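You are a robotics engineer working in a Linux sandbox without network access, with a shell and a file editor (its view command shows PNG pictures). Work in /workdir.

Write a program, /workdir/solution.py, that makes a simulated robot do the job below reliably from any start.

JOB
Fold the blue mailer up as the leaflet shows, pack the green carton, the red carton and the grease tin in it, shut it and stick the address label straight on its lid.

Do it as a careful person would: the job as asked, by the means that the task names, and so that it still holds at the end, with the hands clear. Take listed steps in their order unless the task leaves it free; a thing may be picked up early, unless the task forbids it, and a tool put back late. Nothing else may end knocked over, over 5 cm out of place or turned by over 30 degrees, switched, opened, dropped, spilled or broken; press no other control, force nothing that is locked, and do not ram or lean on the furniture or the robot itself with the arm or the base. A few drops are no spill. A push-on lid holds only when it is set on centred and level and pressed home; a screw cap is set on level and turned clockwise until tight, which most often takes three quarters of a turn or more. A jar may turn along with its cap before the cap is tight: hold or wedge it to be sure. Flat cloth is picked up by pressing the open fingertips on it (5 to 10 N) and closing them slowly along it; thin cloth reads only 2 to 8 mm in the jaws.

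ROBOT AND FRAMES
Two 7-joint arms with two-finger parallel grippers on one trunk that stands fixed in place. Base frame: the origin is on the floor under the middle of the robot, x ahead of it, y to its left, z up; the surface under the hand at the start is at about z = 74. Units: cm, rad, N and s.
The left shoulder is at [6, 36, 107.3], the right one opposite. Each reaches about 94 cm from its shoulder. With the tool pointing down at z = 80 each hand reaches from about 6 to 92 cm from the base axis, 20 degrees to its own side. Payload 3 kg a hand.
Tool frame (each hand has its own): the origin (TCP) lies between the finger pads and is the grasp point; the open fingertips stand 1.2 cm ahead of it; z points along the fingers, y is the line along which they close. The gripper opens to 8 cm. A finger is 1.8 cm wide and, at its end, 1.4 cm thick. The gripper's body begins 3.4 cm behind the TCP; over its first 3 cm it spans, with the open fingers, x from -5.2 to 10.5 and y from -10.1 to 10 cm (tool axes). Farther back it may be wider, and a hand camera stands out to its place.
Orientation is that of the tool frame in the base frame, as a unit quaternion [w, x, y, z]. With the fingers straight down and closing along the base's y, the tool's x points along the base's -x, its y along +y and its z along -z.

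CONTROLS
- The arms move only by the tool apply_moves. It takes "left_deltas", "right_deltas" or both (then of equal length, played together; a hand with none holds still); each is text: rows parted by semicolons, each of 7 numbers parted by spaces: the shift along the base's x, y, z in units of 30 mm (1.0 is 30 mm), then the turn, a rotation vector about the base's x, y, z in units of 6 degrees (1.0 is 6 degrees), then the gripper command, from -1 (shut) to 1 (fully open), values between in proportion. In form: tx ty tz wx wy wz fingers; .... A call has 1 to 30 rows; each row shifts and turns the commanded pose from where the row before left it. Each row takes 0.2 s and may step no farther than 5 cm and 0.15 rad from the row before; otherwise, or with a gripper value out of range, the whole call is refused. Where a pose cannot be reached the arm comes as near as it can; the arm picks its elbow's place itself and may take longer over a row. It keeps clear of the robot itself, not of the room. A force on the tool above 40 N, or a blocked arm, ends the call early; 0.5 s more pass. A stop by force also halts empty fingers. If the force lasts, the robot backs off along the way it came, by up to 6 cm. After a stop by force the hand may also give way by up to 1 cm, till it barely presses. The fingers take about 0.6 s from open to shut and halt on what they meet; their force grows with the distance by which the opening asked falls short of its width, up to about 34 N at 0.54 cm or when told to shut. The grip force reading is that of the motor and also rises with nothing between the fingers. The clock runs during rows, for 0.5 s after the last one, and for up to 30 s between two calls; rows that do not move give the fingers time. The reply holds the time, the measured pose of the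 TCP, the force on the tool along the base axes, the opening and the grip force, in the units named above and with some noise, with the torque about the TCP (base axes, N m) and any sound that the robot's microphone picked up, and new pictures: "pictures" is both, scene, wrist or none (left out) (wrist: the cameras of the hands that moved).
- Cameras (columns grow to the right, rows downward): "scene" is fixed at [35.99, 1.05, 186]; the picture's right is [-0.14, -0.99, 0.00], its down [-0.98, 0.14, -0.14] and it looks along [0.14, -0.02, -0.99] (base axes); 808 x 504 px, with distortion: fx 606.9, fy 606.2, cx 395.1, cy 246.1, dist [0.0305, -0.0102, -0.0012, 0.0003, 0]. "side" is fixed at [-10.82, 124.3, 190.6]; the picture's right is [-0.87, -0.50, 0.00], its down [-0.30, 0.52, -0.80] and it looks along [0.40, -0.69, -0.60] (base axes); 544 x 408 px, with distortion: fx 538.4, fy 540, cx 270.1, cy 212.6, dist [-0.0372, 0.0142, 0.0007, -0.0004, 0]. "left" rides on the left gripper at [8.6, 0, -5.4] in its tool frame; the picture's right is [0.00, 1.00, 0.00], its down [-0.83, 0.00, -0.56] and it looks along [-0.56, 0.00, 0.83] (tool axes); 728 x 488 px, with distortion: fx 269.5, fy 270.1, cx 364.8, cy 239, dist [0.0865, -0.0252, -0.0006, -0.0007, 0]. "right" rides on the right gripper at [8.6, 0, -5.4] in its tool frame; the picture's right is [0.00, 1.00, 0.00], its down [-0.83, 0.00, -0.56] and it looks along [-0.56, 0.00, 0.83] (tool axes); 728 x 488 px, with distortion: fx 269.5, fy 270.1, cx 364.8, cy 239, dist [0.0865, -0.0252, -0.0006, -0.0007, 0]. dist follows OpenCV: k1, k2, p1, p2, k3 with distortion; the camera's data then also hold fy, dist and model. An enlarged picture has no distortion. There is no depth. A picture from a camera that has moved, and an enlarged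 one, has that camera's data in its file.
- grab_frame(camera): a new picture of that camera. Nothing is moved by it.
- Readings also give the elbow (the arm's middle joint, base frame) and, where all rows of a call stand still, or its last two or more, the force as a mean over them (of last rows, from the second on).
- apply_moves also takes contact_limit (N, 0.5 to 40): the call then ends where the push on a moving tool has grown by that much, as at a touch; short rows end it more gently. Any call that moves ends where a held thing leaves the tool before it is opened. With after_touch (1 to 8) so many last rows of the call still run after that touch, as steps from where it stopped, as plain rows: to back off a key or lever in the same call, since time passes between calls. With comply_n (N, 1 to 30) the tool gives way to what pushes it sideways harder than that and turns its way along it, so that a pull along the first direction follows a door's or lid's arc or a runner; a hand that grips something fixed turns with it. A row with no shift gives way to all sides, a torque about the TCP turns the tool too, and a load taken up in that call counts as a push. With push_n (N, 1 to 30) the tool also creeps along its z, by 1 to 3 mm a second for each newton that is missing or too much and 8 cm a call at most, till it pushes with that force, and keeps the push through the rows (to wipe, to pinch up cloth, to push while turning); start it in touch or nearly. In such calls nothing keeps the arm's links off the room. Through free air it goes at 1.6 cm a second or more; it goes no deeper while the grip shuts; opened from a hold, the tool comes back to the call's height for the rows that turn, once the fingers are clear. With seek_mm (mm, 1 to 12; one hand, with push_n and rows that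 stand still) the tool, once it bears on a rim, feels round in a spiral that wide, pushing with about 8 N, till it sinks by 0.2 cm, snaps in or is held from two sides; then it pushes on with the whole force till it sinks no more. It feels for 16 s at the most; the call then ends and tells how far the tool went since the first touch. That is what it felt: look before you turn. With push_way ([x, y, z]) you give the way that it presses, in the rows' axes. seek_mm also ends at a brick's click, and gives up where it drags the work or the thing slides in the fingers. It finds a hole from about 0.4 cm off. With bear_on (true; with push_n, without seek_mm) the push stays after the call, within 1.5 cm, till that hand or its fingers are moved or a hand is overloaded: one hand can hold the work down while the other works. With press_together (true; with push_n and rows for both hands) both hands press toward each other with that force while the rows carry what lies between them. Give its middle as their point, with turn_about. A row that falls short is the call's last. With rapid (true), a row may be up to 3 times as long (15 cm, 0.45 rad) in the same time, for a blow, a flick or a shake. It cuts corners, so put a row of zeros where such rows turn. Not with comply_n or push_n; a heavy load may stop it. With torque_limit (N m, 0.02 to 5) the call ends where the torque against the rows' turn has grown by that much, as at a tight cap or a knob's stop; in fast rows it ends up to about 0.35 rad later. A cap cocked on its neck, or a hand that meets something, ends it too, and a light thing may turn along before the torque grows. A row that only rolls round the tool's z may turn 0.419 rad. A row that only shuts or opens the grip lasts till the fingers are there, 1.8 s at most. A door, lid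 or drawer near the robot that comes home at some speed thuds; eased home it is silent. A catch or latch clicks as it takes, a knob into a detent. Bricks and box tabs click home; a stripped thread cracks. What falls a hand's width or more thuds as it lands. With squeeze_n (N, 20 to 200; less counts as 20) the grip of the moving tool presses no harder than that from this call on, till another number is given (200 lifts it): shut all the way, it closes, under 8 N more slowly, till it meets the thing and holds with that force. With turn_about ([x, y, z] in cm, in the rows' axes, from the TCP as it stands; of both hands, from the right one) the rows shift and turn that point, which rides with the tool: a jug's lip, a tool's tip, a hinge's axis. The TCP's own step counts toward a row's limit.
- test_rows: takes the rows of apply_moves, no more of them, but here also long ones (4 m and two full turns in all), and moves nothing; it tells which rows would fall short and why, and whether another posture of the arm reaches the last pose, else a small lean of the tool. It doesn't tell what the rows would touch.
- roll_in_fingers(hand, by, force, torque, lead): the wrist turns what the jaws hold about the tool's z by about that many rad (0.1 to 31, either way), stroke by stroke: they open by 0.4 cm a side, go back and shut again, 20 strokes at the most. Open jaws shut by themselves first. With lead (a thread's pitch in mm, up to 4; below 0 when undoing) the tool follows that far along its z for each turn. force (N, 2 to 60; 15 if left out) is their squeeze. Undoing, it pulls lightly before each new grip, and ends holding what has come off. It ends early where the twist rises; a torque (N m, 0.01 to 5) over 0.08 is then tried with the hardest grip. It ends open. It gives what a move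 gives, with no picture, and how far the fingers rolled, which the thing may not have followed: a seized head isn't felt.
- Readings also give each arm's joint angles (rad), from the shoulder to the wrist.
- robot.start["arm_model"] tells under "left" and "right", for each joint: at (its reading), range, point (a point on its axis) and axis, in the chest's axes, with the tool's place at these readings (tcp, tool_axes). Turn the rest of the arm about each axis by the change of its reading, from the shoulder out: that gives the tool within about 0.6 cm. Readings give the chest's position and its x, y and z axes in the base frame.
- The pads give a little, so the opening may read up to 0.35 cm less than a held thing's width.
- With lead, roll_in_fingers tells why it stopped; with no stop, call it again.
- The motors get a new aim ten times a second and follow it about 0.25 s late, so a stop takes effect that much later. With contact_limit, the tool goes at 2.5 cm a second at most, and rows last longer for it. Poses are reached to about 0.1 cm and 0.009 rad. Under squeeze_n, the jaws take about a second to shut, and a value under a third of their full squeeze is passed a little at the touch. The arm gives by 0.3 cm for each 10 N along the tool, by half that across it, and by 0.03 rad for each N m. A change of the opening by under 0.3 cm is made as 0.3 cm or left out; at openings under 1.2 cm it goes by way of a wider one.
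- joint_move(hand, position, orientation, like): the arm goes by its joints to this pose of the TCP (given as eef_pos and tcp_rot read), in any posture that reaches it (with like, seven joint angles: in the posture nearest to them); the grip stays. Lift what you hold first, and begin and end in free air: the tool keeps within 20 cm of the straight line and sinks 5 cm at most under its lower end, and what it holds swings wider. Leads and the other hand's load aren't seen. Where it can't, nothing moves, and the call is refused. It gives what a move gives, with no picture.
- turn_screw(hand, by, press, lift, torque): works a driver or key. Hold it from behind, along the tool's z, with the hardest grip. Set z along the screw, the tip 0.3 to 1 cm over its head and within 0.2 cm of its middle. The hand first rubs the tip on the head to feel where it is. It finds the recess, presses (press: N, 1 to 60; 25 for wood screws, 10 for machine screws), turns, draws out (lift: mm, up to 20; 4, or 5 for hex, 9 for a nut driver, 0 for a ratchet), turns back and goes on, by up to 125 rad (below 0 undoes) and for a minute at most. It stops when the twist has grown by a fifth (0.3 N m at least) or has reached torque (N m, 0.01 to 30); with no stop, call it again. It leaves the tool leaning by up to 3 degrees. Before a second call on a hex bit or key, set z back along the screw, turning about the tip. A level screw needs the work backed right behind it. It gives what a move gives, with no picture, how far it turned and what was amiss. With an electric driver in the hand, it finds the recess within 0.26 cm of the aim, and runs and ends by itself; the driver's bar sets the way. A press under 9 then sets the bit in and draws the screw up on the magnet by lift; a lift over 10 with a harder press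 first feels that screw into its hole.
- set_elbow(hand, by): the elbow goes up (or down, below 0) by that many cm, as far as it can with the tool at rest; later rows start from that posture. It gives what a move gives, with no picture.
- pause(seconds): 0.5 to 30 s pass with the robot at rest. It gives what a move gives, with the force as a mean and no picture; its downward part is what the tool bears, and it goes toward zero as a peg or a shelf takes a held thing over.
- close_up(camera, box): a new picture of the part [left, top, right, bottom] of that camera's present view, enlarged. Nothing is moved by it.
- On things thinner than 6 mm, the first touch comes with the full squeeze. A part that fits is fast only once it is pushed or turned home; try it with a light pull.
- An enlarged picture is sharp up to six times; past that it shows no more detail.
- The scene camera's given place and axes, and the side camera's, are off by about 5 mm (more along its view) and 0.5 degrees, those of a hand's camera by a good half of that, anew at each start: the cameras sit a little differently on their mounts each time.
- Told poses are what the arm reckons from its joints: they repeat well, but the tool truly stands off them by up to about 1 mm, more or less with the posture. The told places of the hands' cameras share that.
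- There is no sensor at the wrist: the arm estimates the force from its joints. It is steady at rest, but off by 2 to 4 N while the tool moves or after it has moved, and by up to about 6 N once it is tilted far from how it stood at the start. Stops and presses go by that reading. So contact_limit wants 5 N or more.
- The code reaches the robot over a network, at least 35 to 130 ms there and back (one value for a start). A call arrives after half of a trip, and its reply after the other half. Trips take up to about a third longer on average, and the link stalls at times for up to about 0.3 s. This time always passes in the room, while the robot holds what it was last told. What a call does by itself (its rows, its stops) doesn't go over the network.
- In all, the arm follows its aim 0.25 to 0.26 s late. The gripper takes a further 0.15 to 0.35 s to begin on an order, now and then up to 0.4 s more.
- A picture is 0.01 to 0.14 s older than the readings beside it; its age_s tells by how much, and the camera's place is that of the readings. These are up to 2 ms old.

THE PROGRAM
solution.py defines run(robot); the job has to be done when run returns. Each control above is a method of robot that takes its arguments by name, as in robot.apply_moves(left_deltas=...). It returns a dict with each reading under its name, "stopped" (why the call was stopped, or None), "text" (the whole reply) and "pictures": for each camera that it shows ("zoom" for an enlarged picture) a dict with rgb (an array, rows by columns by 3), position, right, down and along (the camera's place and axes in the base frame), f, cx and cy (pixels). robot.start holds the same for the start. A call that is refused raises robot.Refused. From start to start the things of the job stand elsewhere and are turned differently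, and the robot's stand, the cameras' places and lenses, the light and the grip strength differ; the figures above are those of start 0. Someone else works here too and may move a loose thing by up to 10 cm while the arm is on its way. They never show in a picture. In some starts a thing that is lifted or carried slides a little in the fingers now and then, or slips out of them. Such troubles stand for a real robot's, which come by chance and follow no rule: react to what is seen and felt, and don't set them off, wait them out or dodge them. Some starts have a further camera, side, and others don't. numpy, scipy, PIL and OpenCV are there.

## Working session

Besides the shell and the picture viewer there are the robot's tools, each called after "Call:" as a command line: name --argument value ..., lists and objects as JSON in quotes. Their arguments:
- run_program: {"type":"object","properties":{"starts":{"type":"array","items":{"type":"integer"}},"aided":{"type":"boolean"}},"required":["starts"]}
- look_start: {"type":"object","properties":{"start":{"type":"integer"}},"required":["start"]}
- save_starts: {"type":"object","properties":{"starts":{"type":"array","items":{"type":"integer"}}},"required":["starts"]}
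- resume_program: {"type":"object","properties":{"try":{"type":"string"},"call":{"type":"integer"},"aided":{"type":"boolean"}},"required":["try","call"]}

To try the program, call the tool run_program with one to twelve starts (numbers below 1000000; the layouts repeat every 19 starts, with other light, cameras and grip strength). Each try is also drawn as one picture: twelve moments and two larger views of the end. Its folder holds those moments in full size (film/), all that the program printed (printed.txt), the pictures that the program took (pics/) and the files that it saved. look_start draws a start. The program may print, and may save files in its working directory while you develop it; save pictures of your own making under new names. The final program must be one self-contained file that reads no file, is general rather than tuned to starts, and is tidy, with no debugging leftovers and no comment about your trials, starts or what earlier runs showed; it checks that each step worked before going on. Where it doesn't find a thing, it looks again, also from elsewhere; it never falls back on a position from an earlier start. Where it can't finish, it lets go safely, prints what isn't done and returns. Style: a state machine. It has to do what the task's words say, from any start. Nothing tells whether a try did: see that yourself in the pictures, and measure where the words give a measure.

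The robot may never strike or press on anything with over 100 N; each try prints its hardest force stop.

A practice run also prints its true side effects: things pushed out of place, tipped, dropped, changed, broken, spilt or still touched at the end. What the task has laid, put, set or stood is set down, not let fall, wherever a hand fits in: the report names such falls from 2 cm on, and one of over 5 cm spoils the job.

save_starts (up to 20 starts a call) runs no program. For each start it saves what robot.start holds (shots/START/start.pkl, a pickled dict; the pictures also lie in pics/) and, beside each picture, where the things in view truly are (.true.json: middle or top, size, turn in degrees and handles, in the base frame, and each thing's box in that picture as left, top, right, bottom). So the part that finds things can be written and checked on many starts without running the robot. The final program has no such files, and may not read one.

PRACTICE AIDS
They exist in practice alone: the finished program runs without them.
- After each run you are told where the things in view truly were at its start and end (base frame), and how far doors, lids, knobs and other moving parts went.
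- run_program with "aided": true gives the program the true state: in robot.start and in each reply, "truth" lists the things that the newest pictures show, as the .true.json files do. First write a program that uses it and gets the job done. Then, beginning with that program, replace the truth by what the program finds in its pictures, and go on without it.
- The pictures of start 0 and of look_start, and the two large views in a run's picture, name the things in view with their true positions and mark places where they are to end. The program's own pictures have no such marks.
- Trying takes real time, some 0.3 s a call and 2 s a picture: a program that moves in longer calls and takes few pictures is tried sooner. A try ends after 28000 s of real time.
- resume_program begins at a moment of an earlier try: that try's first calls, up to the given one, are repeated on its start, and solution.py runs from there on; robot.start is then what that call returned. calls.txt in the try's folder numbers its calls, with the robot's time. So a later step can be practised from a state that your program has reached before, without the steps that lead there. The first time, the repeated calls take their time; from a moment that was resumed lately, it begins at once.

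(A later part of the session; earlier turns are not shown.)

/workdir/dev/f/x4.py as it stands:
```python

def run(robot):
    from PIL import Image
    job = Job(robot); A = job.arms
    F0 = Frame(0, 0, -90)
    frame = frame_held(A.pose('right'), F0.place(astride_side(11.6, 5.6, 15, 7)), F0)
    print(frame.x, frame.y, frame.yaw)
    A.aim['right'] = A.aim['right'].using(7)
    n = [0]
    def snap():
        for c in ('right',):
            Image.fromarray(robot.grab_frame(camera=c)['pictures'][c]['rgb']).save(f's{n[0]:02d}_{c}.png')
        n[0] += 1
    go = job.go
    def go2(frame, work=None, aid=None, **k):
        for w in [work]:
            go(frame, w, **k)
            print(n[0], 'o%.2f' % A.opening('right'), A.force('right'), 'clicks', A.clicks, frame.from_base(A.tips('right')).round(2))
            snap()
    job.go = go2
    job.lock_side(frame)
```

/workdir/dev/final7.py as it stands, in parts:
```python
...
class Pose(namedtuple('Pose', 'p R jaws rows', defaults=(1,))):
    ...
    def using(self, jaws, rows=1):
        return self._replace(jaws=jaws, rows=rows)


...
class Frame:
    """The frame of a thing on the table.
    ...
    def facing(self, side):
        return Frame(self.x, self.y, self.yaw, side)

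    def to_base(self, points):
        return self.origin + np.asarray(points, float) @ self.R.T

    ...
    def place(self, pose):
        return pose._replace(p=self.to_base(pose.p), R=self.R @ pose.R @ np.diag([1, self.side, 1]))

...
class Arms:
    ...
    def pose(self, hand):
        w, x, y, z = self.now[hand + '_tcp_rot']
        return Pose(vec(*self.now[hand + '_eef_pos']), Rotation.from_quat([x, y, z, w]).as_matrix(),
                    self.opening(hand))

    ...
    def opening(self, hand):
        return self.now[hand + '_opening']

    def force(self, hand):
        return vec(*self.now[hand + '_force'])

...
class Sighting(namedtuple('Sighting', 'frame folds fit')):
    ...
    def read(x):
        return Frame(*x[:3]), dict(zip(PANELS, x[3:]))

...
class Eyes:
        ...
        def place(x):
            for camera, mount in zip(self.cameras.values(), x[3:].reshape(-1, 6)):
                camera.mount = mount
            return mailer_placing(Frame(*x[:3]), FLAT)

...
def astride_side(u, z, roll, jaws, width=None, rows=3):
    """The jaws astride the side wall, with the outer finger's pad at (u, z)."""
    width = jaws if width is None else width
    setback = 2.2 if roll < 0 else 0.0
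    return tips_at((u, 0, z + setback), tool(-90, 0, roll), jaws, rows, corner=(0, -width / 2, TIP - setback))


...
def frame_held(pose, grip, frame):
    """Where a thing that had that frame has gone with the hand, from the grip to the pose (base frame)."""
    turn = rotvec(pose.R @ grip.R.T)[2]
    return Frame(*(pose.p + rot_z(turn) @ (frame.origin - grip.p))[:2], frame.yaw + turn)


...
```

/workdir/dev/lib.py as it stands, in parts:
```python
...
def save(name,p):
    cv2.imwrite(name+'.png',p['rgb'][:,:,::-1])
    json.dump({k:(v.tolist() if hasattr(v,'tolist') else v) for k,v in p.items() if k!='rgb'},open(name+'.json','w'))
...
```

Call:
resume_program --try "runs/160_start142" --call 158

```text
start 142: the program ran to its end; ended at 382 s after 4 calls; force stops 0; side effects: order box right side is still touched; order box right inner is still touched; order box right roll is still touched; picture: runs/165_start142/film.png
truly, at the start (base frame, cm): blue mailer middle [46.0, 3.1, 74.1], turned -100.0 degrees; green carton middle [55.3, 35.2, 75.6], turned -85.0 degrees; blue mailer inside top [46.4, 3.0, 74.3], turned -100.0 degrees; red carton middle [47.5, 34.5, 75.6], turned -85.0 degrees; grease tin middle [39.9, 33.9, 75.6], turned -85.0 degrees; address label middle [47.0, -31.1, 81.5], turned -101.0 degrees; blue mailer right back ear middle [52.8, -10.3, 74.1], turned to 0.0 degrees (shut 90.0, open 0.0); blue mailer right outer wall middle [43.8, -10.0, 74.1], turned to -0.0 degrees (shut 90.0, open 0.0); order board middle [47.3, 34.5, 74.4], turned -85.0 degrees; blue mailer right wall top middle [43.1, -13.8, 74.1], turned to 0.0 degrees (shut 90.0, open 0.0); blue mailer right lid wing middle [61.9, -11.1, 74.1],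 turned to 0.0 degrees (shut 90.0, open 0.0); blue mailer right inner wall middle [42.5, -17.4, 74.1], turned to 0.0 degrees (shut 90.0, open 0.0); label feeder middle [51.2, -31.9, 77.7], turned -101.0 degrees; blue mailer back wall middle [55.0, 1.5, 74.1], turned to -0.0 degrees (shut 90.0, open 0.0); blue mailer left inner wall middle [49.5, 23.6, 74.1], turned to 0.0 degrees (shut 90.0, open 0.0); blue mailer lid middle [63.8, 0.0, 74.1], turned to -0.0 degrees (shut 90.0, open 0.0)
truly, at the end (base frame, cm): blue mailer middle [57.6, 15.3, 77.2], turned -90.0 degrees; green carton middle [55.3, 35.2, 75.6], turned -85.0 degrees; blue mailer inside top [58.0, 15.3, 77.4], turned -90.0 degrees; red carton middle [47.5, 34.5, 75.6], turned -85.0 degrees; grease tin middle [39.9, 33.9, 75.6], turned -85.0 degrees; address label middle [47.0, -31.1, 81.5], turned -101.0 degrees; blue mailer right inner wall middle [57.6, 6.3, 79.6], turned to 127.5 degrees (shut 90.0, open 0.0); blue mailer right outer wall middle [57.6, 4.9, 78.3], turned to 89.7 degrees (shut 90.0, open 0.0); blue mailer right front ear middle [54.5, 5.3, 78.3], turned to 89.5 degrees (shut 90.0, open 0.0); blue mailer right wall top middle [57.7, 4.2, 82.0], turned to 29.5 degrees (shut 90.0, open 0.0); blue mailer front wall middle [51.9, 14.5, 80.6], turned to 89.3 degrees (shut 90.0, open 0.0); blue mailer back wall middle [63.3, 14.5, 80.6], turned to 89.2 degrees (shut 90.0, open 0.0); blue mailer right lid wing middle [63.4, 1.5, 86.6], turned to 1.3 degrees (shut 90.0, open 0.0); blue mailer lid middle [63.4, 12.5, 89.3], turned to 0.6 degrees (shut 90.0, open 0.0); blue mailer left wall top middle [57.5, 22.9, 86.2], turned to 80.4 degrees (shut 90.0, open 0.0); blue mailer left outer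 wall middle [57.5, 24.1, 82.9], turned to 89.7 degrees (shut 90.0, open 0.0)
truly, parts that move: blue mailer right back ear turns from 90 (shut) to 0 (open) degrees: 0 at the start, 0 to 89.5 on the way, 89.5 at the end; blue mailer right outer wall turns from 90 (shut) to 0 (open) degrees: -0 at the start, -0 to 89.7 on the way, 89.7 at the end; blue mailer right wall top turns from 90 (shut) to 0 (open) degrees: 0 at the start, 0 to 88.2 on the way, 29.5 at the end; blue mailer right lid wing turns from 90 (shut) to 0 (open) degrees: 0 at the start, 0 to 1.4 on the way, 1.3 at the end; blue mailer right inner wall turns from 90 (shut) to 0 (open) degrees: 0 at the start, 0 to 127.5 on the way, 127.5 at the end; blue mailer back wall turns from 90 (shut) to 0 (open) degrees: -0 at the start, -0 to 89.2 on the way, 89.2 at the end; blue mailer left inner wall turns from 90 (shut) to 0 (open) degrees: 0 at the start, 0 to 0 on the way, 0 at the end; blue mailer lid turns from 90 (shut) to 0 (open) degrees: -0 at the start, -0 to 0.8 on the way, 0.6 at the end
clock: 381.0
left_eef_pos: [46.78, 31.49, 94.6]
left_tcp_rot: [0.133, 0.696, 0.694, -0.128]
left_force: [0.1, -0.3, -2.0]
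left_torque: [-0.16, 0.06, 0.1]
left_opening: 3.98
left_grip_force: 0.0
left_joint angles: [0.623, -0.239, -0.627, 2.672, 0.37, 0.688, -1.852]
left_elbow: [8.0, 40.5, 139.58]
right_eef_pos: [57.42, 6.47, 78.25]
right_tcp_rot: [0.003, -0.003, 0.991, -0.13]
right_force: [-2.4, 0.3, -0.9]
right_torque: [-0.04, -0.1, 0.07]
right_opening: 4.25
right_grip_force: 25.7
right_joint angles: [1.197, 0.955, -0.572, 1.531, 0.333, 0.963, 0.569]
right_elbow: [21.01, -9.91, 119.89]
right joints allow a turn about the tool's z of: [1.745, -4.712]
chest position: [-0.01, -0.0, 107.29]
chest axes: [[1.0, 0.0, 0.0], [0.0, 1.0, 0.0], [0.0, 0.0, 1.0]]
```

```bash
cd /workdir; sed -n 1,60p dev/f/20_card.py; cat > dev/t4.py <<'E'
# usage: t4.py variant du : trial of the sinking path from the moment after 'onward'
import sys, subprocess
variant, du = sys.argv[1], float(sys.argv[2]); side = int(sys.argv[3]) if len(sys.argv) > 3 else 1
open('/workdir/dev/f/x4.py','w').write(f'''
def run(robot):
    from PIL import Image
    job = Job(robot); A = job.arms
    F0 = Frame(0, 0, -90, {side}); h = F0.work
    frame = frame_held(A.pose(h), F0.place(astride_side(11.6, 5.6, 15, 7)), F0)
    frame = Frame(*frame.facing({side}).to_base(({du}, 0, 0))[:2], frame.yaw, {side})
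    A.aim[h] = A.aim[h].using(7)
    n = [0]
    def go(w):
        job.go(frame, w)
        print(n[0], 'o%.2f' % A.opening(h), A.force(h), A.now[h + '_grip_force'], 'clicks', A.clicks, A.now['clock'])
        Image.fromarray(robot.grab_frame(camera=h)['pictures'][h]['rgb']).save(f's{{n[0]:02d}}.png'); n[0] += 1
    S = astride_side
    V = {{
     'old': ([S(11, 5.5, 15, 6.2), S(10.5, 5.4, 15, 5.4), S(10.4, 4.5, 12, 5.4), S(10.3, 3.1, 0, 5.4, rows=4)],
             [S(10.1, 3.2, 0, j) for j in (4.6, 3.8, 3.0, 2.2)]),
     'a': ([S(11, 5.5, 15, 6.2), S(10.5, 5.4, 15, 5.4), S(10.4, 4.5, 12, 5.0), S(10.3, 3.8, 6, 4.4), S(10.2, 3.2, 0, 3.8)],
           [S(10.1, 3.2, 0, j) for j in (3.0, 2.2)]),
     'b': ([S(11, 5.5, 15, 6.2), S(10.5, 5.4, 15, 5.4), S(10.4, 4.5, 10, 5.0), S(10.2, 3.8, 2, 4.5), S(10.1, 3.3, -2, 3.8)],
           [S(10.1, 3.2, 0, j) for j in (3.0, 2.2)]),
    }}['{variant}']
    for w in V: go(w)
    go(S(10, 3.2, 0, 0, 1.6))
    for roll in (3, 5, 7, 9):
        go(S(10, 3.2, roll, 0, 1.0))
        if A.opening(h) < 1.0: break
    go([S(10, 3.2, -roll, 0, (0.92 + 2.2 * sin(roll)) / cos(roll)) for roll in (0, 5, 10, 15)])
''')
subprocess.run(['/workdir/dev/mk.sh','x4.py'])
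E
python3 dev/t4.py old 0.3
```

```text
# ---------------------------------------------------------------- the mailer's blank

CARD = 0.3
HALF_DEPTH = 5.66       # from the floor's middle to the front and back creases
WALL = 6.9              # the front wall's height
RIDGE = 23.53           # the tuck flap's crease on the blank
RIM = 7.05              # the height of the shut lid
LABEL_U = 2.0           # where the leaflet shows the label on the lid
END = {1: 'right', -1: 'left'}

Panel = namedtuple('Panel', 'parent hinge outward outline')


def blank_panels():
    """Each panel: what it hangs on, a point of its crease, its way out from there, its flat outline."""
    def both(half):
        return np.array(half + [(-u, v) for u, v in reversed(half)])

    panels = {
        'floor': Panel(None, (0, 5.66), (0, -1), both([(9.83, -5.66), (9.83, 5.66)])),
        'front': Panel('floor', (0, -5.66), (0, -1), both([(9.58, -5.66), (9.58, -12.56)])),
        'back': Panel('floor', (0, 5.66), (0, 1), both([(9.58, 5.66), (9.58, 12.6)])),
        'lid': Panel('back', (0, 12.59), (0, 1), both([(8.8, 12.59), (8.8, 23.58)])),
        'tuck': Panel('lid', (0, RIDGE), (0, 1), both([(8.26, RIDGE), (8.26, 27.7), (7.6, 29.2), (6.1, 29.88)]))}
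    ear = [(9.48, 12.38), (12.3, 12.2), (14.8, 10.8), (14.8, 6.35), (14.35, 5.96), (9.48, 5.96)]
    wing = [(8.7, 12.83), (9.7, 12.95), (10.7, 13.35), (11.8, 14.05), (12.9, 15.1), (14.72, 17.5),
            (14.72, 20.8), (8.7, 22.93)]
    for sign, end in END.items():
        for name, parent, outline in (
                ('outer', 'floor', [(9.83, -5.8), (16.85, -5.8), (16.85, 5.8), (9.83, 5.8)]),
                ('top', end + ' outer', [(16.73, -5.42), (17.41, -5.4), (17.41, 5.4), (16.73, 5.42)]),
                ('inner', end + ' top', [(17.41, -5.4), (24.16, -5.1), (24.16, 5.1), (17.41, 5.4)]),
                ('front ear', 'front', [(u, -v) for u, v in ear]),
                ('back ear', 'back', ear),
                ('wing', 'lid', wing)):
            panels[f'{end} {name}'] = Panel(parent, (sign * outline[0][0], 0), (sign, 0),
                                            np.array(outline) * (sign, 1))
    return panels


PANELS = blank_panels()


def placement(name, folds):
    """The turn and shift that take a panel from the flat blank into the mailer's frame."""
    panel = PANELS[name]
    R, t = placement(panel.parent, folds) if panel.parent else (np.eye(3), np.zeros(3))
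    hinge = vec(*panel.hinge, CARD / 2)
    Q = rot(vec(panel.outward[1], -panel.outward[0], 0) * folds.get(name, 0.0))
    return R @ Q, t + R @ (hinge - Q @ hinge)


def on_panel(name, folds, u, v, depth=0.0):
    """Where a point of the flat blank is once folded; depth 0 is the face that ends up outside."""
    R, t = placement(name, folds)
    return R @ vec(u, v, depth) + t


def finger_points(jaws, fingers):
    """The fingers' edges in the tool frame, from the tips back."""
```

Call:
resume_program --try "runs/160_start142" --call 149

```text
start 142: the program ran to its end; ended at 378 s after 10 calls; force stops 0; side effects: order box right side is still touched; order box right inner is still touched; picture: runs/166_start142/film.png
truly, at the start (base frame, cm): blue mailer middle [46.0, 3.1, 74.1], turned -100.0 degrees; green carton middle [55.3, 35.2, 75.6], turned -85.0 degrees; blue mailer inside top [46.4, 3.0, 74.3], turned -100.0 degrees; red carton middle [47.5, 34.5, 75.6], turned -85.0 degrees; grease tin middle [39.9, 33.9, 75.6], turned -85.0 degrees; address label middle [47.0, -31.1, 81.5], turned -101.0 degrees; blue mailer right back ear middle [52.8, -10.3, 74.1], turned to 0.0 degrees (shut 90.0, open 0.0); blue mailer right outer wall middle [43.8, -10.0, 74.1], turned to -0.0 degrees (shut 90.0, open 0.0); order board middle [47.3, 34.5, 74.4], turned -85.0 degrees; blue mailer right wall top middle [43.1, -13.8, 74.1], turned to 0.0 degrees (shut 90.0, open 0.0); blue mailer right lid wing middle [61.9, -11.1, 74.1], turned to 0.0 degrees (shut 90.0, open 0.0); blue mailer right inner wall middle [42.5, -17.4, 74.1], turned to 0.0 degrees (shut 90.0, open 0.0); label feeder middle [51.2, -31.9, 77.7], turned -101.0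 degrees; blue mailer back wall middle [55.0, 1.5, 74.1], turned to -0.0 degrees (shut 90.0, open 0.0); blue mailer left inner wall middle [49.5, 23.6, 74.1], turned to 0.0 degrees (shut 90.0, open 0.0); blue mailer lid middle [63.8, 0.0, 74.1], turned to -0.0 degrees (shut 90.0, open 0.0)
truly, at the end (base frame, cm): blue mailer middle [57.7, 15.6, 74.2], turned -90.0 degrees; green carton middle [55.3, 35.2, 75.6], turned -85.0 degrees; blue mailer inside top [58.1, 15.6, 74.3], turned -90.0 degrees; red carton middle [47.5, 34.5, 75.6], turned -85.0 degrees; grease tin middle [39.9, 33.9, 75.6], turned -85.0 degrees; address label middle [47.0, -31.1, 81.5], turned -101.0 degrees; blue mailer right inner wall middle [57.7, 6.5, 77.8], turned to 100.3 degrees (shut 90.0, open 0.0); blue mailer right outer wall middle [57.7, 5.8, 77.7], turned to 90.4 degrees (shut 90.0, open 0.0); blue mailer right wall top middle [57.7, 6.2, 81.2], turned to 80.0 degrees (shut 90.0, open 0.0); blue mailer right front ear middle [54.6, 6.1, 77.5], turned to 89.9 degrees (shut 90.0, open 0.0); blue mailer right back ear middle [60.9, 6.1, 77.5], turned to 89.9 degrees (shut 90.0, open 0.0); blue mailer right lid wing middle [63.5, 4.4, 86.6], turned to 1.3 degrees (shut 90.0, open 0.0); blue mailer front wall middle [52.0, 15.6, 77.6], turned to 89.4 degrees (shut 90.0, open 0.0); blue mailer back wall middle [63.4, 15.6, 77.6], turned to 89.2 degrees (shut 90.0, open 0.0); blue mailer lid middle [63.5, 15.7, 86.6], turned to 0.6 degrees (shut 90.0, open 0.0); blue mailer left wall top middle [57.6, 25.1, 81.1], turned to 80.4 degrees (shut 90.0, open 0.0)
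truly, parts that move: blue mailer right back ear turns from 90 (shut) to 0 (open) degrees: 0 at the start, 0 to 89.9 on the way, 89.9 at the end; blue mailer right outer wall turns from 90 (shut) to 0 (open) degrees: -0 at the start, -0 to 90.4 on the way, 90.4 at the end; blue mailer right wall top turns from 90 (shut) to 0 (open) degrees: 0 at the start, 0 to 88.2 on the way, 80 at the end; blue mailer right lid wing turns from 90 (shut) to 0 (open) degrees: 0 at the start, 0 to 1.4 on the way, 1.3 at the end; blue mailer right inner wall turns from 90 (shut) to 0 (open) degrees: 0 at the start, 0 to 109.1 on the way, 100.3 at the end; blue mailer back wall turns from 90 (shut) to 0 (open) degrees: -0 at the start, -0 to 89.2 on the way, 89.2 at the end; blue mailer left inner wall turns from 90 (shut) to 0 (open) degrees: 0 at the start, 0 to 98.9 on the way, 98.9 at the end; blue mailer lid turns from 90 (shut) to 0 (open) degrees: -0 at the start, -0 to 0.8 on the way, 0.6 at the end
0 o5.46 [-2.1  1.  -0.7] 0.7 clicks 0 366.4
1 o2.22 [-2.6  0.9 -0.8] 1.5 clicks 0 371.1
2 o0.90 [-4.7  2.5  4.5] 28.9 clicks 0 373.5
3 o0.90 [-2.9  2.2  1.3] 29.2 clicks 0 375.0
4 o1.29 [-2.1 -0.4  2.2] 28.9 clicks 2 378.3
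```

```bash
cd /workdir; python3 dev/t4.py old -0.3
```

```text
(no output)
```

Call:
resume_program --try "runs/160_start142" --call 149

```text
start 142: the program ran to its end; ended at 377 s after 10 calls; force stops 0; side effects: order box right side is still touched; order box right inner is still touched; picture: runs/167_start142/film.png
truly, at the start (base frame, cm): blue mailer middle [46.0, 3.1, 74.1], turned -100.0 degrees; green carton middle [55.3, 35.2, 75.6], turned -85.0 degrees; blue mailer inside top [46.4, 3.0, 74.3], turned -100.0 degrees; red carton middle [47.5, 34.5, 75.6], turned -85.0 degrees; grease tin middle [39.9, 33.9, 75.6], turned -85.0 degrees; address label middle [47.0, -31.1, 81.5], turned -101.0 degrees; blue mailer right back ear middle [52.8, -10.3, 74.1], turned to 0.0 degrees (shut 90.0, open 0.0); blue mailer right outer wall middle [43.8, -10.0, 74.1], turned to -0.0 degrees (shut 90.0, open 0.0); order board middle [47.3, 34.5, 74.4], turned -85.0 degrees; blue mailer right wall top middle [43.1, -13.8, 74.1], turned to 0.0 degrees (shut 90.0, open 0.0); blue mailer right lid wing middle [61.9, -11.1, 74.1], turned to 0.0 degrees (shut 90.0, open 0.0); blue mailer right inner wall middle [42.5, -17.4, 74.1], turned to 0.0 degrees (shut 90.0, open 0.0); label feeder middle [51.2, -31.9, 77.7], turned -101.0 degrees; blue mailer back wall middle [55.0, 1.5, 74.1], turned to -0.0 degrees (shut 90.0, open 0.0); blue mailer left inner wall middle [49.5, 23.6, 74.1], turned to 0.0 degrees (shut 90.0, open 0.0); blue mailer lid middle [63.8, 0.0, 74.1], turned to -0.0 degrees (shut 90.0, open 0.0)
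truly, at the end (base frame, cm): blue mailer middle [57.7, 16.3, 74.2], turned -90.0 degrees; green carton middle [55.3, 35.2, 75.6], turned -85.0 degrees; blue mailer inside top [58.1, 16.3, 74.3], turned -90.0 degrees; red carton middle [47.5, 34.5, 75.6], turned -85.0 degrees; grease tin middle [39.9, 33.9, 75.6], turned -85.0 degrees; address label middle [47.0, -31.1, 81.5], turned -101.0 degrees; blue mailer right inner wall middle [57.7, 7.1, 77.8], turned to 99.4 degrees (shut 90.0, open 0.0); blue mailer right outer wall middle [57.7, 6.4, 77.6], turned to 90.3 degrees (shut 90.0, open 0.0); blue mailer right wall top middle [57.7, 6.8, 81.1], turned to 80.9 degrees (shut 90.0, open 0.0); blue mailer right front ear middle [54.6, 6.7, 77.5], turned to 89.9 degrees (shut 90.0, open 0.0); blue mailer right back ear middle [60.9, 6.8, 77.5], turned to 89.9 degrees (shut 90.0, open 0.0); blue mailer right lid wing middle [63.5, 5.0, 86.5], turned to 1.3 degrees (shut 90.0, open 0.0); blue mailer front wall middle [52.0, 16.2, 77.6], turned to 89.1 degrees (shut 90.0, open 0.0); blue mailer back wall middle [63.4, 16.3, 77.6], turned to 89.0 degrees (shut 90.0, open 0.0); blue mailer lid middle [63.5, 16.3, 86.5], turned to 0.6 degrees (shut 90.0, open 0.0); blue mailer left wall top middle [57.6, 25.8, 81.1], turned to 80.5 degrees (shut 90.0, open 0.0)
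truly, parts that move: blue mailer right back ear turns from 90 (shut) to 0 (open) degrees: 0 at the start, 0 to 90 on the way, 89.9 at the end; blue mailer right outer wall turns from 90 (shut) to 0 (open) degrees: -0 at the start, -0 to 90.3 on the way, 90.3 at the end; blue mailer right wall top turns from 90 (shut) to 0 (open) degrees: 0 at the start, 0 to 97.9 on the way, 80.9 at the end; blue mailer right lid wing turns from 90 (shut) to 0 (open) degrees: 0 at the start, 0 to 1.4 on the way, 1.3 at the end; blue mailer right inner wall turns from 90 (shut) to 0 (open) degrees: 0 at the start, 0 to 108.5 on the way, 99.4 at the end; blue mailer back wall turns from 90 (shut) to 0 (open) degrees: -0 at the start, -0 to 89.1 on the way, 89 at the end; blue mailer left inner wall turns from 90 (shut) to 0 (open) degrees: 0 at the start, 0 to 98.9 on the way, 98.9 at the end; blue mailer lid turns from 90 (shut) to 0 (open) degrees: -0 at the start, -0 to 0.8 on the way, 0.6 at the end
0 o5.42 [-3.9 -0.1  0.2] 0.4 clicks 0 366.7
1 o2.18 [-3.2  0.1 -1. ] 5.4 clicks 0 370.6
2 o1.05 [-0.5  4.7 -0.3] 13.5 clicks 0 372.3
3 o0.94 [-3.4  4.   3.3] 29.2 clicks 0 373.8
4 o1.29 [-2.5  0.2  2.5] 28.9 clicks 2 377.1
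```

```bash
cd /workdir; python3 - <<'E'
s=open('dev/t4.py').read()
s=s.replace("""    }}['{variant}']""","""     'oldlag': ([S(11, 5.5, 15, 7, 6.2), S(10.5, 5.4, 15, 6.2, 5.4), S(10.4, 4.5, 12, 6.2, 5.4), S(10.3, 3.1, 0, 5.4, rows=4)],
             [S(10.1, 3.2, 0, j) for j in (4.6, 3.8, 3.0, 2.2)]),
     'astep': (S(11, 5.5, 15, 6.2), S(10.5, 5.4, 15, 5.4), S(10.4, 4.5, 12, 5.0), S(10.3, 3.8, 6, 4.4), S(10.2, 3.2, 0, 3.8),
           [S(10.1, 3.2, 0, j) for j in (3.0, 2.2)]),
     'alag': [[S(u, z, r, p, j), S(u, z, r, j, rows=1)] for u, z, r, j, p in ((11, 5.5, 15, 6.2, 7), (10.5, 5.4, 15, 5.4, 6.2),
            (10.4, 4.5, 12, 5.0, 5.4), (10.3, 3.8, 6, 4.4, 5), (10.2, 3.2, 0, 3.8, 4.4))] + [[S(10.1, 3.2, 0, j) for j in (3.0, 2.2)]],
    }}['{variant}']""")
open('dev/t4.py','w').write(s)
E
python3 dev/t4.py oldlag 0
```

```text
(no output)
```

Call:
resume_program --try "runs/160_start142" --call 149

```text
start 142: the program ran to its end; ended at 378 s after 10 calls; force stops 0; side effects: order box right side is still touched; order box right inner is still touched; picture: runs/168_start142/film.png
truly, at the start (base frame, cm): blue mailer middle [46.0, 3.1, 74.1], turned -100.0 degrees; green carton middle [55.3, 35.2, 75.6], turned -85.0 degrees; blue mailer inside top [46.4, 3.0, 74.3], turned -100.0 degrees; red carton middle [47.5, 34.5, 75.6], turned -85.0 degrees; grease tin middle [39.9, 33.9, 75.6], turned -85.0 degrees; address label middle [47.0, -31.1, 81.5], turned -101.0 degrees; blue mailer right back ear middle [52.8, -10.3, 74.1], turned to 0.0 degrees (shut 90.0, open 0.0); blue mailer right outer wall middle [43.8, -10.0, 74.1], turned to -0.0 degrees (shut 90.0, open 0.0); order board middle [47.3, 34.5, 74.4], turned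 -85.0 degrees; blue mailer right wall top middle [43.1, -13.8, 74.1], turned to 0.0 degrees (shut 90.0, open 0.0); blue mailer right lid wing middle [61.9, -11.1, 74.1], turned to 0.0 degrees (shut 90.0, open 0.0); blue mailer right inner wall middle [42.5, -17.4, 74.1], turned to 0.0 degrees (shut 90.0, open 0.0); label feeder middle [51.2, -31.9, 77.7], turned -101.0 degrees; blue mailer back wall middle [55.0, 1.5, 74.1], turned to -0.0 degrees (shut 90.0, open 0.0); blue mailer left inner wall middle [49.5, 23.6, 74.1], turned to 0.0 degrees (shut 90.0, open 0.0); blue mailer lid middle [63.8, 0.0, 74.1], turned to -0.0 degrees (shut 90.0, open 0.0)
truly, at the end (base frame, cm): blue mailer middle [57.6, 15.9, 74.2], turned -90.0 degrees; green carton middle [55.3, 35.2, 75.6], turned -85.0 degrees; blue mailer inside top [58.0, 15.9, 74.3], turned -90.0 degrees; red carton middle [47.5, 34.5, 75.6], turned -85.0 degrees; grease tin middle [39.9, 33.9, 75.6], turned -85.0 degrees; address label middle [47.0, -31.1, 81.5], turned -101.0 degrees; blue mailer right inner wall middle [57.7, 6.8, 77.8], turned to 100.1 degrees (shut 90.0, open 0.0); blue mailer right outer wall middle [57.7, 6.1, 77.6], turned to 90.4 degrees (shut 90.0, open 0.0); blue mailer right wall top middle [57.7, 6.5, 81.1], turned to 80.2 degrees (shut 90.0, open 0.0); blue mailer right front ear middle [54.5, 6.4, 77.5], turned to 89.9 degrees (shut 90.0, open 0.0); blue mailer right back ear middle [60.8, 6.5, 77.5], turned to 89.9 degrees (shut 90.0, open 0.0); blue mailer right lid wing middle [63.4, 4.7, 86.5], turned to 1.3 degrees (shut 90.0, open 0.0); blue mailer front wall middle [51.9, 15.9, 77.6], turned to 89.3 degrees (shut 90.0, open 0.0); blue mailer back wall middle [63.3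, 16.0, 77.6], turned to 89.1 degrees (shut 90.0, open 0.0); blue mailer lid middle [63.4, 16.0, 86.6], turned to 0.7 degrees (shut 90.0, open 0.0); blue mailer left wall top middle [57.5, 25.4, 81.1], turned to 80.4 degrees (shut 90.0, open 0.0)
truly, parts that move: blue mailer right back ear turns from 90 (shut) to 0 (open) degrees: 0 at the start, 0 to 89.9 on the way, 89.9 at the end; blue mailer right outer wall turns from 90 (shut) to 0 (open) degrees: -0 at the start, -0 to 90.4 on the way, 90.4 at the end; blue mailer right wall top turns from 90 (shut) to 0 (open) degrees: 0 at the start, 0 to 88.2 on the way, 80.2 at the end; blue mailer right lid wing turns from 90 (shut) to 0 (open) degrees: 0 at the start, 0 to 1.4 on the way, 1.3 at the end; blue mailer right inner wall turns from 90 (shut) to 0 (open) degrees: 0 at the start, 0 to 110.1 on the way, 100.1 at the end; blue mailer back wall turns from 90 (shut) to 0 (open) degrees: -0 at the start, -0 to 89.1 on the way, 89.1 at the end; blue mailer left inner wall turns from 90 (shut) to 0 (open) degrees: 0 at the start, 0 to 98.9 on the way, 98.9 at the end; blue mailer lid turns from 90 (shut) to 0 (open) degrees: -0 at the start, -0 to 0.8 on the way, 0.7 at the end
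0 o5.42 [-2.6  0.7 -0.7] 0.6 clicks 0 366.5
1 o2.22 [-2.4  0.3 -0.7] 1.6 clicks 0 371.2
2 o0.90 [-3.6  2.1  1. ] 28.8 clicks 0 373.6
3 o0.90 [-3.2  2.6  1.7] 29.2 clicks 0 375.1
4 o1.29 [-1.6 -0.5  3.1] 29.1 clicks 2 378.4
```

```bash
cd /workdir; python3 dev/t4.py alag 0
```

```text
(no output)
```

Call:
resume_program --try "runs/160_start142" --call 149

```text
start 142: the program ran to its end; ended at 383 s after 18 calls; force stops 0; side effects: order box right side is still touched; order box right inner is still touched; picture: runs/169_start142/film.png
truly, at the start (base frame, cm): blue mailer middle [46.0, 3.1, 74.1], turned -100.0 degrees; green carton middle [55.3, 35.2, 75.6], turned -85.0 degrees; blue mailer inside top [46.4, 3.0, 74.3], turned -100.0 degrees; red carton middle [47.5, 34.5, 75.6], turned -85.0 degrees; grease tin middle [39.9, 33.9, 75.6], turned -85.0 degrees; address label middle [47.0, -31.1, 81.5], turned -101.0 degrees; blue mailer right back ear middle [52.8, -10.3, 74.1], turned to 0.0 degrees (shut 90.0, open 0.0); blue mailer right outer wall middle [43.8, -10.0, 74.1], turned to -0.0 degrees (shut 90.0, open 0.0); order board middle [47.3, 34.5, 74.4], turned -85.0 degrees; blue mailer right wall top middle [43.1, -13.8, 74.1], turned to 0.0 degrees (shut 90.0, open 0.0); blue mailer right lid wing middle [61.9, -11.1, 74.1], turned to 0.0 degrees (shut 90.0, open 0.0); blue mailer right inner wall middle [42.5, -17.4, 74.1], turned to 0.0 degrees (shut 90.0, open 0.0); label feeder middle [51.2, -31.9, 77.7], turned -101.0 degrees; blue mailer back wall middle [55.0, 1.5, 74.1], turned to -0.0 degrees (shut 90.0, open 0.0); blue mailer left inner wall middle [49.5, 23.6, 74.1], turned to 0.0 degrees (shut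 90.0, open 0.0); blue mailer lid middle [63.8, 0.0, 74.1], turned to -0.0 degrees (shut 90.0, open 0.0)
truly, at the end (base frame, cm): blue mailer middle [57.7, 16.0, 74.2], turned -90.0 degrees; green carton middle [55.3, 35.2, 75.6], turned -85.0 degrees; blue mailer inside top [58.1, 16.0, 74.3], turned -90.0 degrees; red carton middle [47.5, 34.5, 75.6], turned -85.0 degrees; grease tin middle [39.9, 33.9, 75.6], turned -85.0 degrees; address label middle [47.0, -31.1, 81.5], turned -101.0 degrees; blue mailer right inner wall middle [57.7, 6.8, 77.8], turned to 99.9 degrees (shut 90.0, open 0.0); blue mailer right outer wall middle [57.7, 6.1, 77.6], turned to 90.3 degrees (shut 90.0, open 0.0); blue mailer right wall top middle [57.7, 6.5, 81.1], turned to 80.5 degrees (shut 90.0, open 0.0); blue mailer right front ear middle [54.6, 6.4, 77.5], turned to 89.9 degrees (shut 90.0, open 0.0); blue mailer right back ear middle [60.9, 6.5, 77.5], turned to 90.0 degrees (shut 90.0, open 0.0); blue mailer right lid wing middle [63.4, 4.7, 86.5], turned to 1.3 degrees (shut 90.0, open 0.0); blue mailer front wall middle [52.0, 15.9, 77.6], turned to 89.3 degrees (shut 90.0, open 0.0); blue mailer back wall middle [63.4, 16.0, 77.6], turned to 89.2 degrees (shut 90.0, open 0.0); blue mailer lid middle [63.4, 16.0, 86.5], turned to 0.7 degrees (shut 90.0, open 0.0); blue mailer left wall top middle [57.6, 25.5, 81.1], turned to 80.4 degrees (shut 90.0, open 0.0)
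truly, parts that move: blue mailer right back ear turns from 90 (shut) to 0 (open) degrees: 0 at the start, 0 to 90 on the way, 90 at the end; blue mailer right outer wall turns from 90 (shut) to 0 (open) degrees: -0 at the start, -0 to 90.4 on the way, 90.3 at the end; blue mailer right wall top turns from 90 (shut) to 0 (open) degrees: 0 at the start, 0 to 93.5 on the way, 80.5 at the end; blue mailer right lid wing turns from 90 (shut) to 0 (open) degrees: 0 at the start, 0 to 1.4 on the way, 1.3 at the end; blue mailer right inner wall turns from 90 (shut) to 0 (open) degrees: 0 at the start, 0 to 109.7 on the way, 99.9 at the end; blue mailer back wall turns from 90 (shut) to 0 (open) degrees: -0 at the start, -0 to 89.2 on the way, 89.2 at the end; blue mailer left inner wall turns from 90 (shut) to 0 (open) degrees: 0 at the start, 0 to 98.9 on the way, 98.9 at the end; blue mailer lid turns from 90 (shut) to 0 (open) degrees: -0 at the start, -0 to 0.8 on the way, 0.7 at the end
0 o6.24 [-1.6 -0.2  0.9] 0.7 clicks 0 365.0
1 o5.54 [-2.9  0.4  1.9] 2.6 clicks 0 366.8
2 o5.11 [-1.6  2.4  2.9] 1.8 clicks 0 369.3
3 o4.41 [-1.5  1.8  0.8] 1.0 clicks 0 371.5
4 o3.82 [-2.7 -0.1 -1.1] 1.2 clicks 0 373.7
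5 o2.11 [-3.5 -0.5 -2.4] 1.8 clicks 0 376.3
6 o0.90 [-3.4  0.5  2.8] 29.2 clicks 0 378.6
7 o0.90 [-2.6  1.9  2. ] 28.9 clicks 0 380.1
8 o1.29 [-2.2  0.8  4. ] 29.1 clicks 2 383.3
```

```bash
cd /workdir; ls dev dev/f; wc -l dev/f/*.py; cat dev/mk.sh; grep -n "def lock_side" -A70 dev/f/60_job.py
```

```text
dev:
b.sh
base.py
benches.pkl
c1.py
c2.py
c3.py
c4.py
c5.py
c6.py
c7.py
c_a.py
c_b.py
c_c.py
c_lab.py
c_lab2.py
c_lab3.py
d1.py
d2.py
e1.py
e10.py
e11.py
e12.py
e13.py
e14.py
e15.py
e16.py
e17.py
e18.py
e19.py
e2.py
e20.py
e21.py
e22.py
e23.py
e24.py
e25.py
e26.py
e27.py
e28.py
e29.py
e3.py
e30.py
e31.py
e32.py
e33.py
e34.py
e35.py
e36.py
e37.py
e38.py
e39.py
e4.py
e40.py
e5.py
e6.py
e7.py
e8.py
e9.py
ed.py
ev.sh
f
f_ctx10
f_ctx11
f_ctx14a
f_ctx14b
f_ctx17
f_ctx18
f_ctx19
f_ctx21
f_ctx22
fake.py
fallback1.py
final2.py
final3.py
final4.py
final5.py
final6.py
final7.py
flip.pkl
g1.py
g2.py
g3.py
g4.py
g5.py
geo.py
geo1.py
h1.py
h2.py
h3.py
h4.py
h5.py
h6.py
hyp_green.pkl
hyp_red.pkl
k1.py
k10.py
k2.py
k3.py
k4.py
k5.py
k6.py
k7.py
k8.py
k9.py
kin.py
last.sh
lay.py
layouts.py
lg.sh
lh.sh
lib.py
looks.py
mk.sh
mont.py
old_30_eyes.py
p1.py
p2.py
p3.py
p4.py
p5.py
p6.py
plan.py
res.py
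set_address.pkl
set_grease.pkl
set_green.pkl
set_red.pkl
single.pkl
st.py
t1.py
t10.py
t11.py
t12.py
t13.py
t14.py
t15.py
t16.py
t17.py
t18.py
t19.py
t2.py
t20.py
t21.py
t22.py
t23.py
t24.py
t25.py
t26.py
t27.py
t28.py
t29.py
t3.py
t30.py
t4.py
t40.py
t41.py
t42.py
t5.py
t6.py
t7.py
t8.py
t9.py
tin_scores.pkl
tinset.py
vis.py

dev/f:
00_head.py
10_arms.py
20_card.py
30_sight.py
32_eyes.py
34_eyes.py
40_bench.py
50_moves.py
60_job.py
90_dev.py
91_truth.py
92_res.py
93_drop.py
94_stop.py
95_blind.py
x1.py
x2.py
x3.py
x4.py
x5.py
   143 dev/f/00_head.py
   176 dev/f/10_arms.py
    87 dev/f/20_card.py
   286 dev/f/30_sight.py
   183 dev/f/32_eyes.py
   203 dev/f/34_eyes.py
    87 dev/f/40_bench.py
   189 dev/f/50_moves.py
   722 dev/f/60_job.py
    79 dev/f/90_dev.py
    55 dev/f/91_truth.py
    32 dev/f/92_res.py
    21 dev/f/93_drop.py
     1 dev/f/94_stop.py
    12 dev/f/95_blind.py
    17 dev/f/x1.py
    18 dev/f/x2.py
    17 dev/f/x3.py
    34 dev/f/x4.py
     7 dev/f/x5.py
  2369 total
#!/bin/bash
cd /workdir/dev/f; cat [0-6]*.py "$@" > /workdir/solution.py; python3 -m py_compile /workdir/solution.py
326:    def lock_side(self, frame):
327-        """Sinks the jaws astride the wall, shuts them on it and rocks them till both tabs are home."""
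328-        self.go(frame, [astride_side(11, 5.5, 15, 6.2), astride_side(10.5, 5.4, 15, 5.4),
329-                        astride_side(10.4, 4.5, 12, 5.4), astride_side(10.3, 3.1, 0, 5.4, rows=4)])
330-        self.go(frame, [astride_side(10.1, 3.2, 0, jaws) for jaws in (4.6, 3.8, 3.0, 2.2)])
331-        self.go(frame, astride_side(10, 3.2, 0, 0, 1.6))
332-        for roll in (3, 5, 7, 9):
333-            self.go(frame, astride_side(10, 3.2, roll, 0, 1.0))
334-            if self.arms.opening(frame.work) < 1.0:
335-                break
336-        self.go(frame, [astride_side(10, 3.2, -roll, 0, (0.92 + 2.2 * sin(roll)) / cos(roll))
337-                        for roll in (0, 5, 10, 15)])
338-        self.squeezes += 1
339-        self.go(frame, astride_side(10, 3.2, -15, 3.2, 1.5))
340-        self.go(frame, [tips_at((9.5, 0, 4.5), tool(-90), 4.5, 3), tips_at((10, -1, 9.3), tool(-90), 4.5),
341-                        tips_at((17, -3, 11), tool(-90), 4.5), tips_at((23, -6, 20), tool(-70), 4.5)])
342-
343-    # -------- states: packing
344-
345-    def centre(self):
346-        self.tick_off('fold the mailer')
347-        return 'centre' if self.move_box(self.bench.place_for('packing', 1), 2.5) else 'pick'
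348-
349-    def move_box(self, goal, tolerance):
350-        """Carries the open box to the goal, if it is farther from it than that."""
351-        if self.mailer.offset_from(goal) < tolerance:
352-            return False
353-        self.expect('lid')
354-        frame, grip, leave = self.anchor(goal.side)
355-        self.carry(frame, grip, goal, 1.5)
356-        self.go(goal, aid=leave)
357-        self.stand_back()
358-        return True
359-
360-    def next_good(self):
361-        return next((name for name in SLOTS if f'pack the {name}' in self.to_do), None)
362-
363-    def pick(self):
364-        """Finds the next of the goods and, unless it lies in the mailer, gets it ready to be taken up."""
365-        name = self.next_good()
366-        if not name:
367-            return 'wing'
368-        self.expect('lid')
369-        good = self.good = self.eyes.seek(GOODS[name], self.places[name])
370-        if good:
371-            self.places[name] = good.spot()
372-        inside = self.is_at_mailer(self.places[name])
373-        if not inside and self.move_box(self.bench.room_for(self.places[name]), 2.5):
374-            return 'pick'
375-        if good and good.stands() and self.topple(name, good, inside):
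376-            return 'pick'
377-        if inside:
378-            self.tick_off(f'pack the {name}')
379-            return 'pick'
380-        if not good:
381-            raise Trouble(f'the {name} is not seen')
382-        return 'take_up'
383-
384-    def topple(self, name, good, inside):
385-        """Lays down a carton that has fallen on its edge, by a fingertip on its top; tells if it did stand."""
386-        def on_top(thing):
387-            return tips_at((*thing.top[:2], TABLE + thing.height - 0.3), tool(180, 15 * inside), 0)
388-
389-        self.arms.move({'left': [on_top(good).shifted(-4, 0, 14)]}, **FAST)
390-        good = self.eyes.find(GOODS[name], good.spot(), ['left'])
391-        stood = bool(good and good.stands())
392-        if stood:
393-            way = rot_z(good.yaw)[:, 1]
394-            way *= np.sign(way @ (self.mailer.origin - good.top)) * (1 if inside else -1)
395-            self.arms.move({'left': [on_top(good).shifted(dz=7), on_top(good).shifted(dz=2.2)]})
396-            stood = self.arms.touch_down('left', on_top(good), 0.1, 5) > 0.01
```

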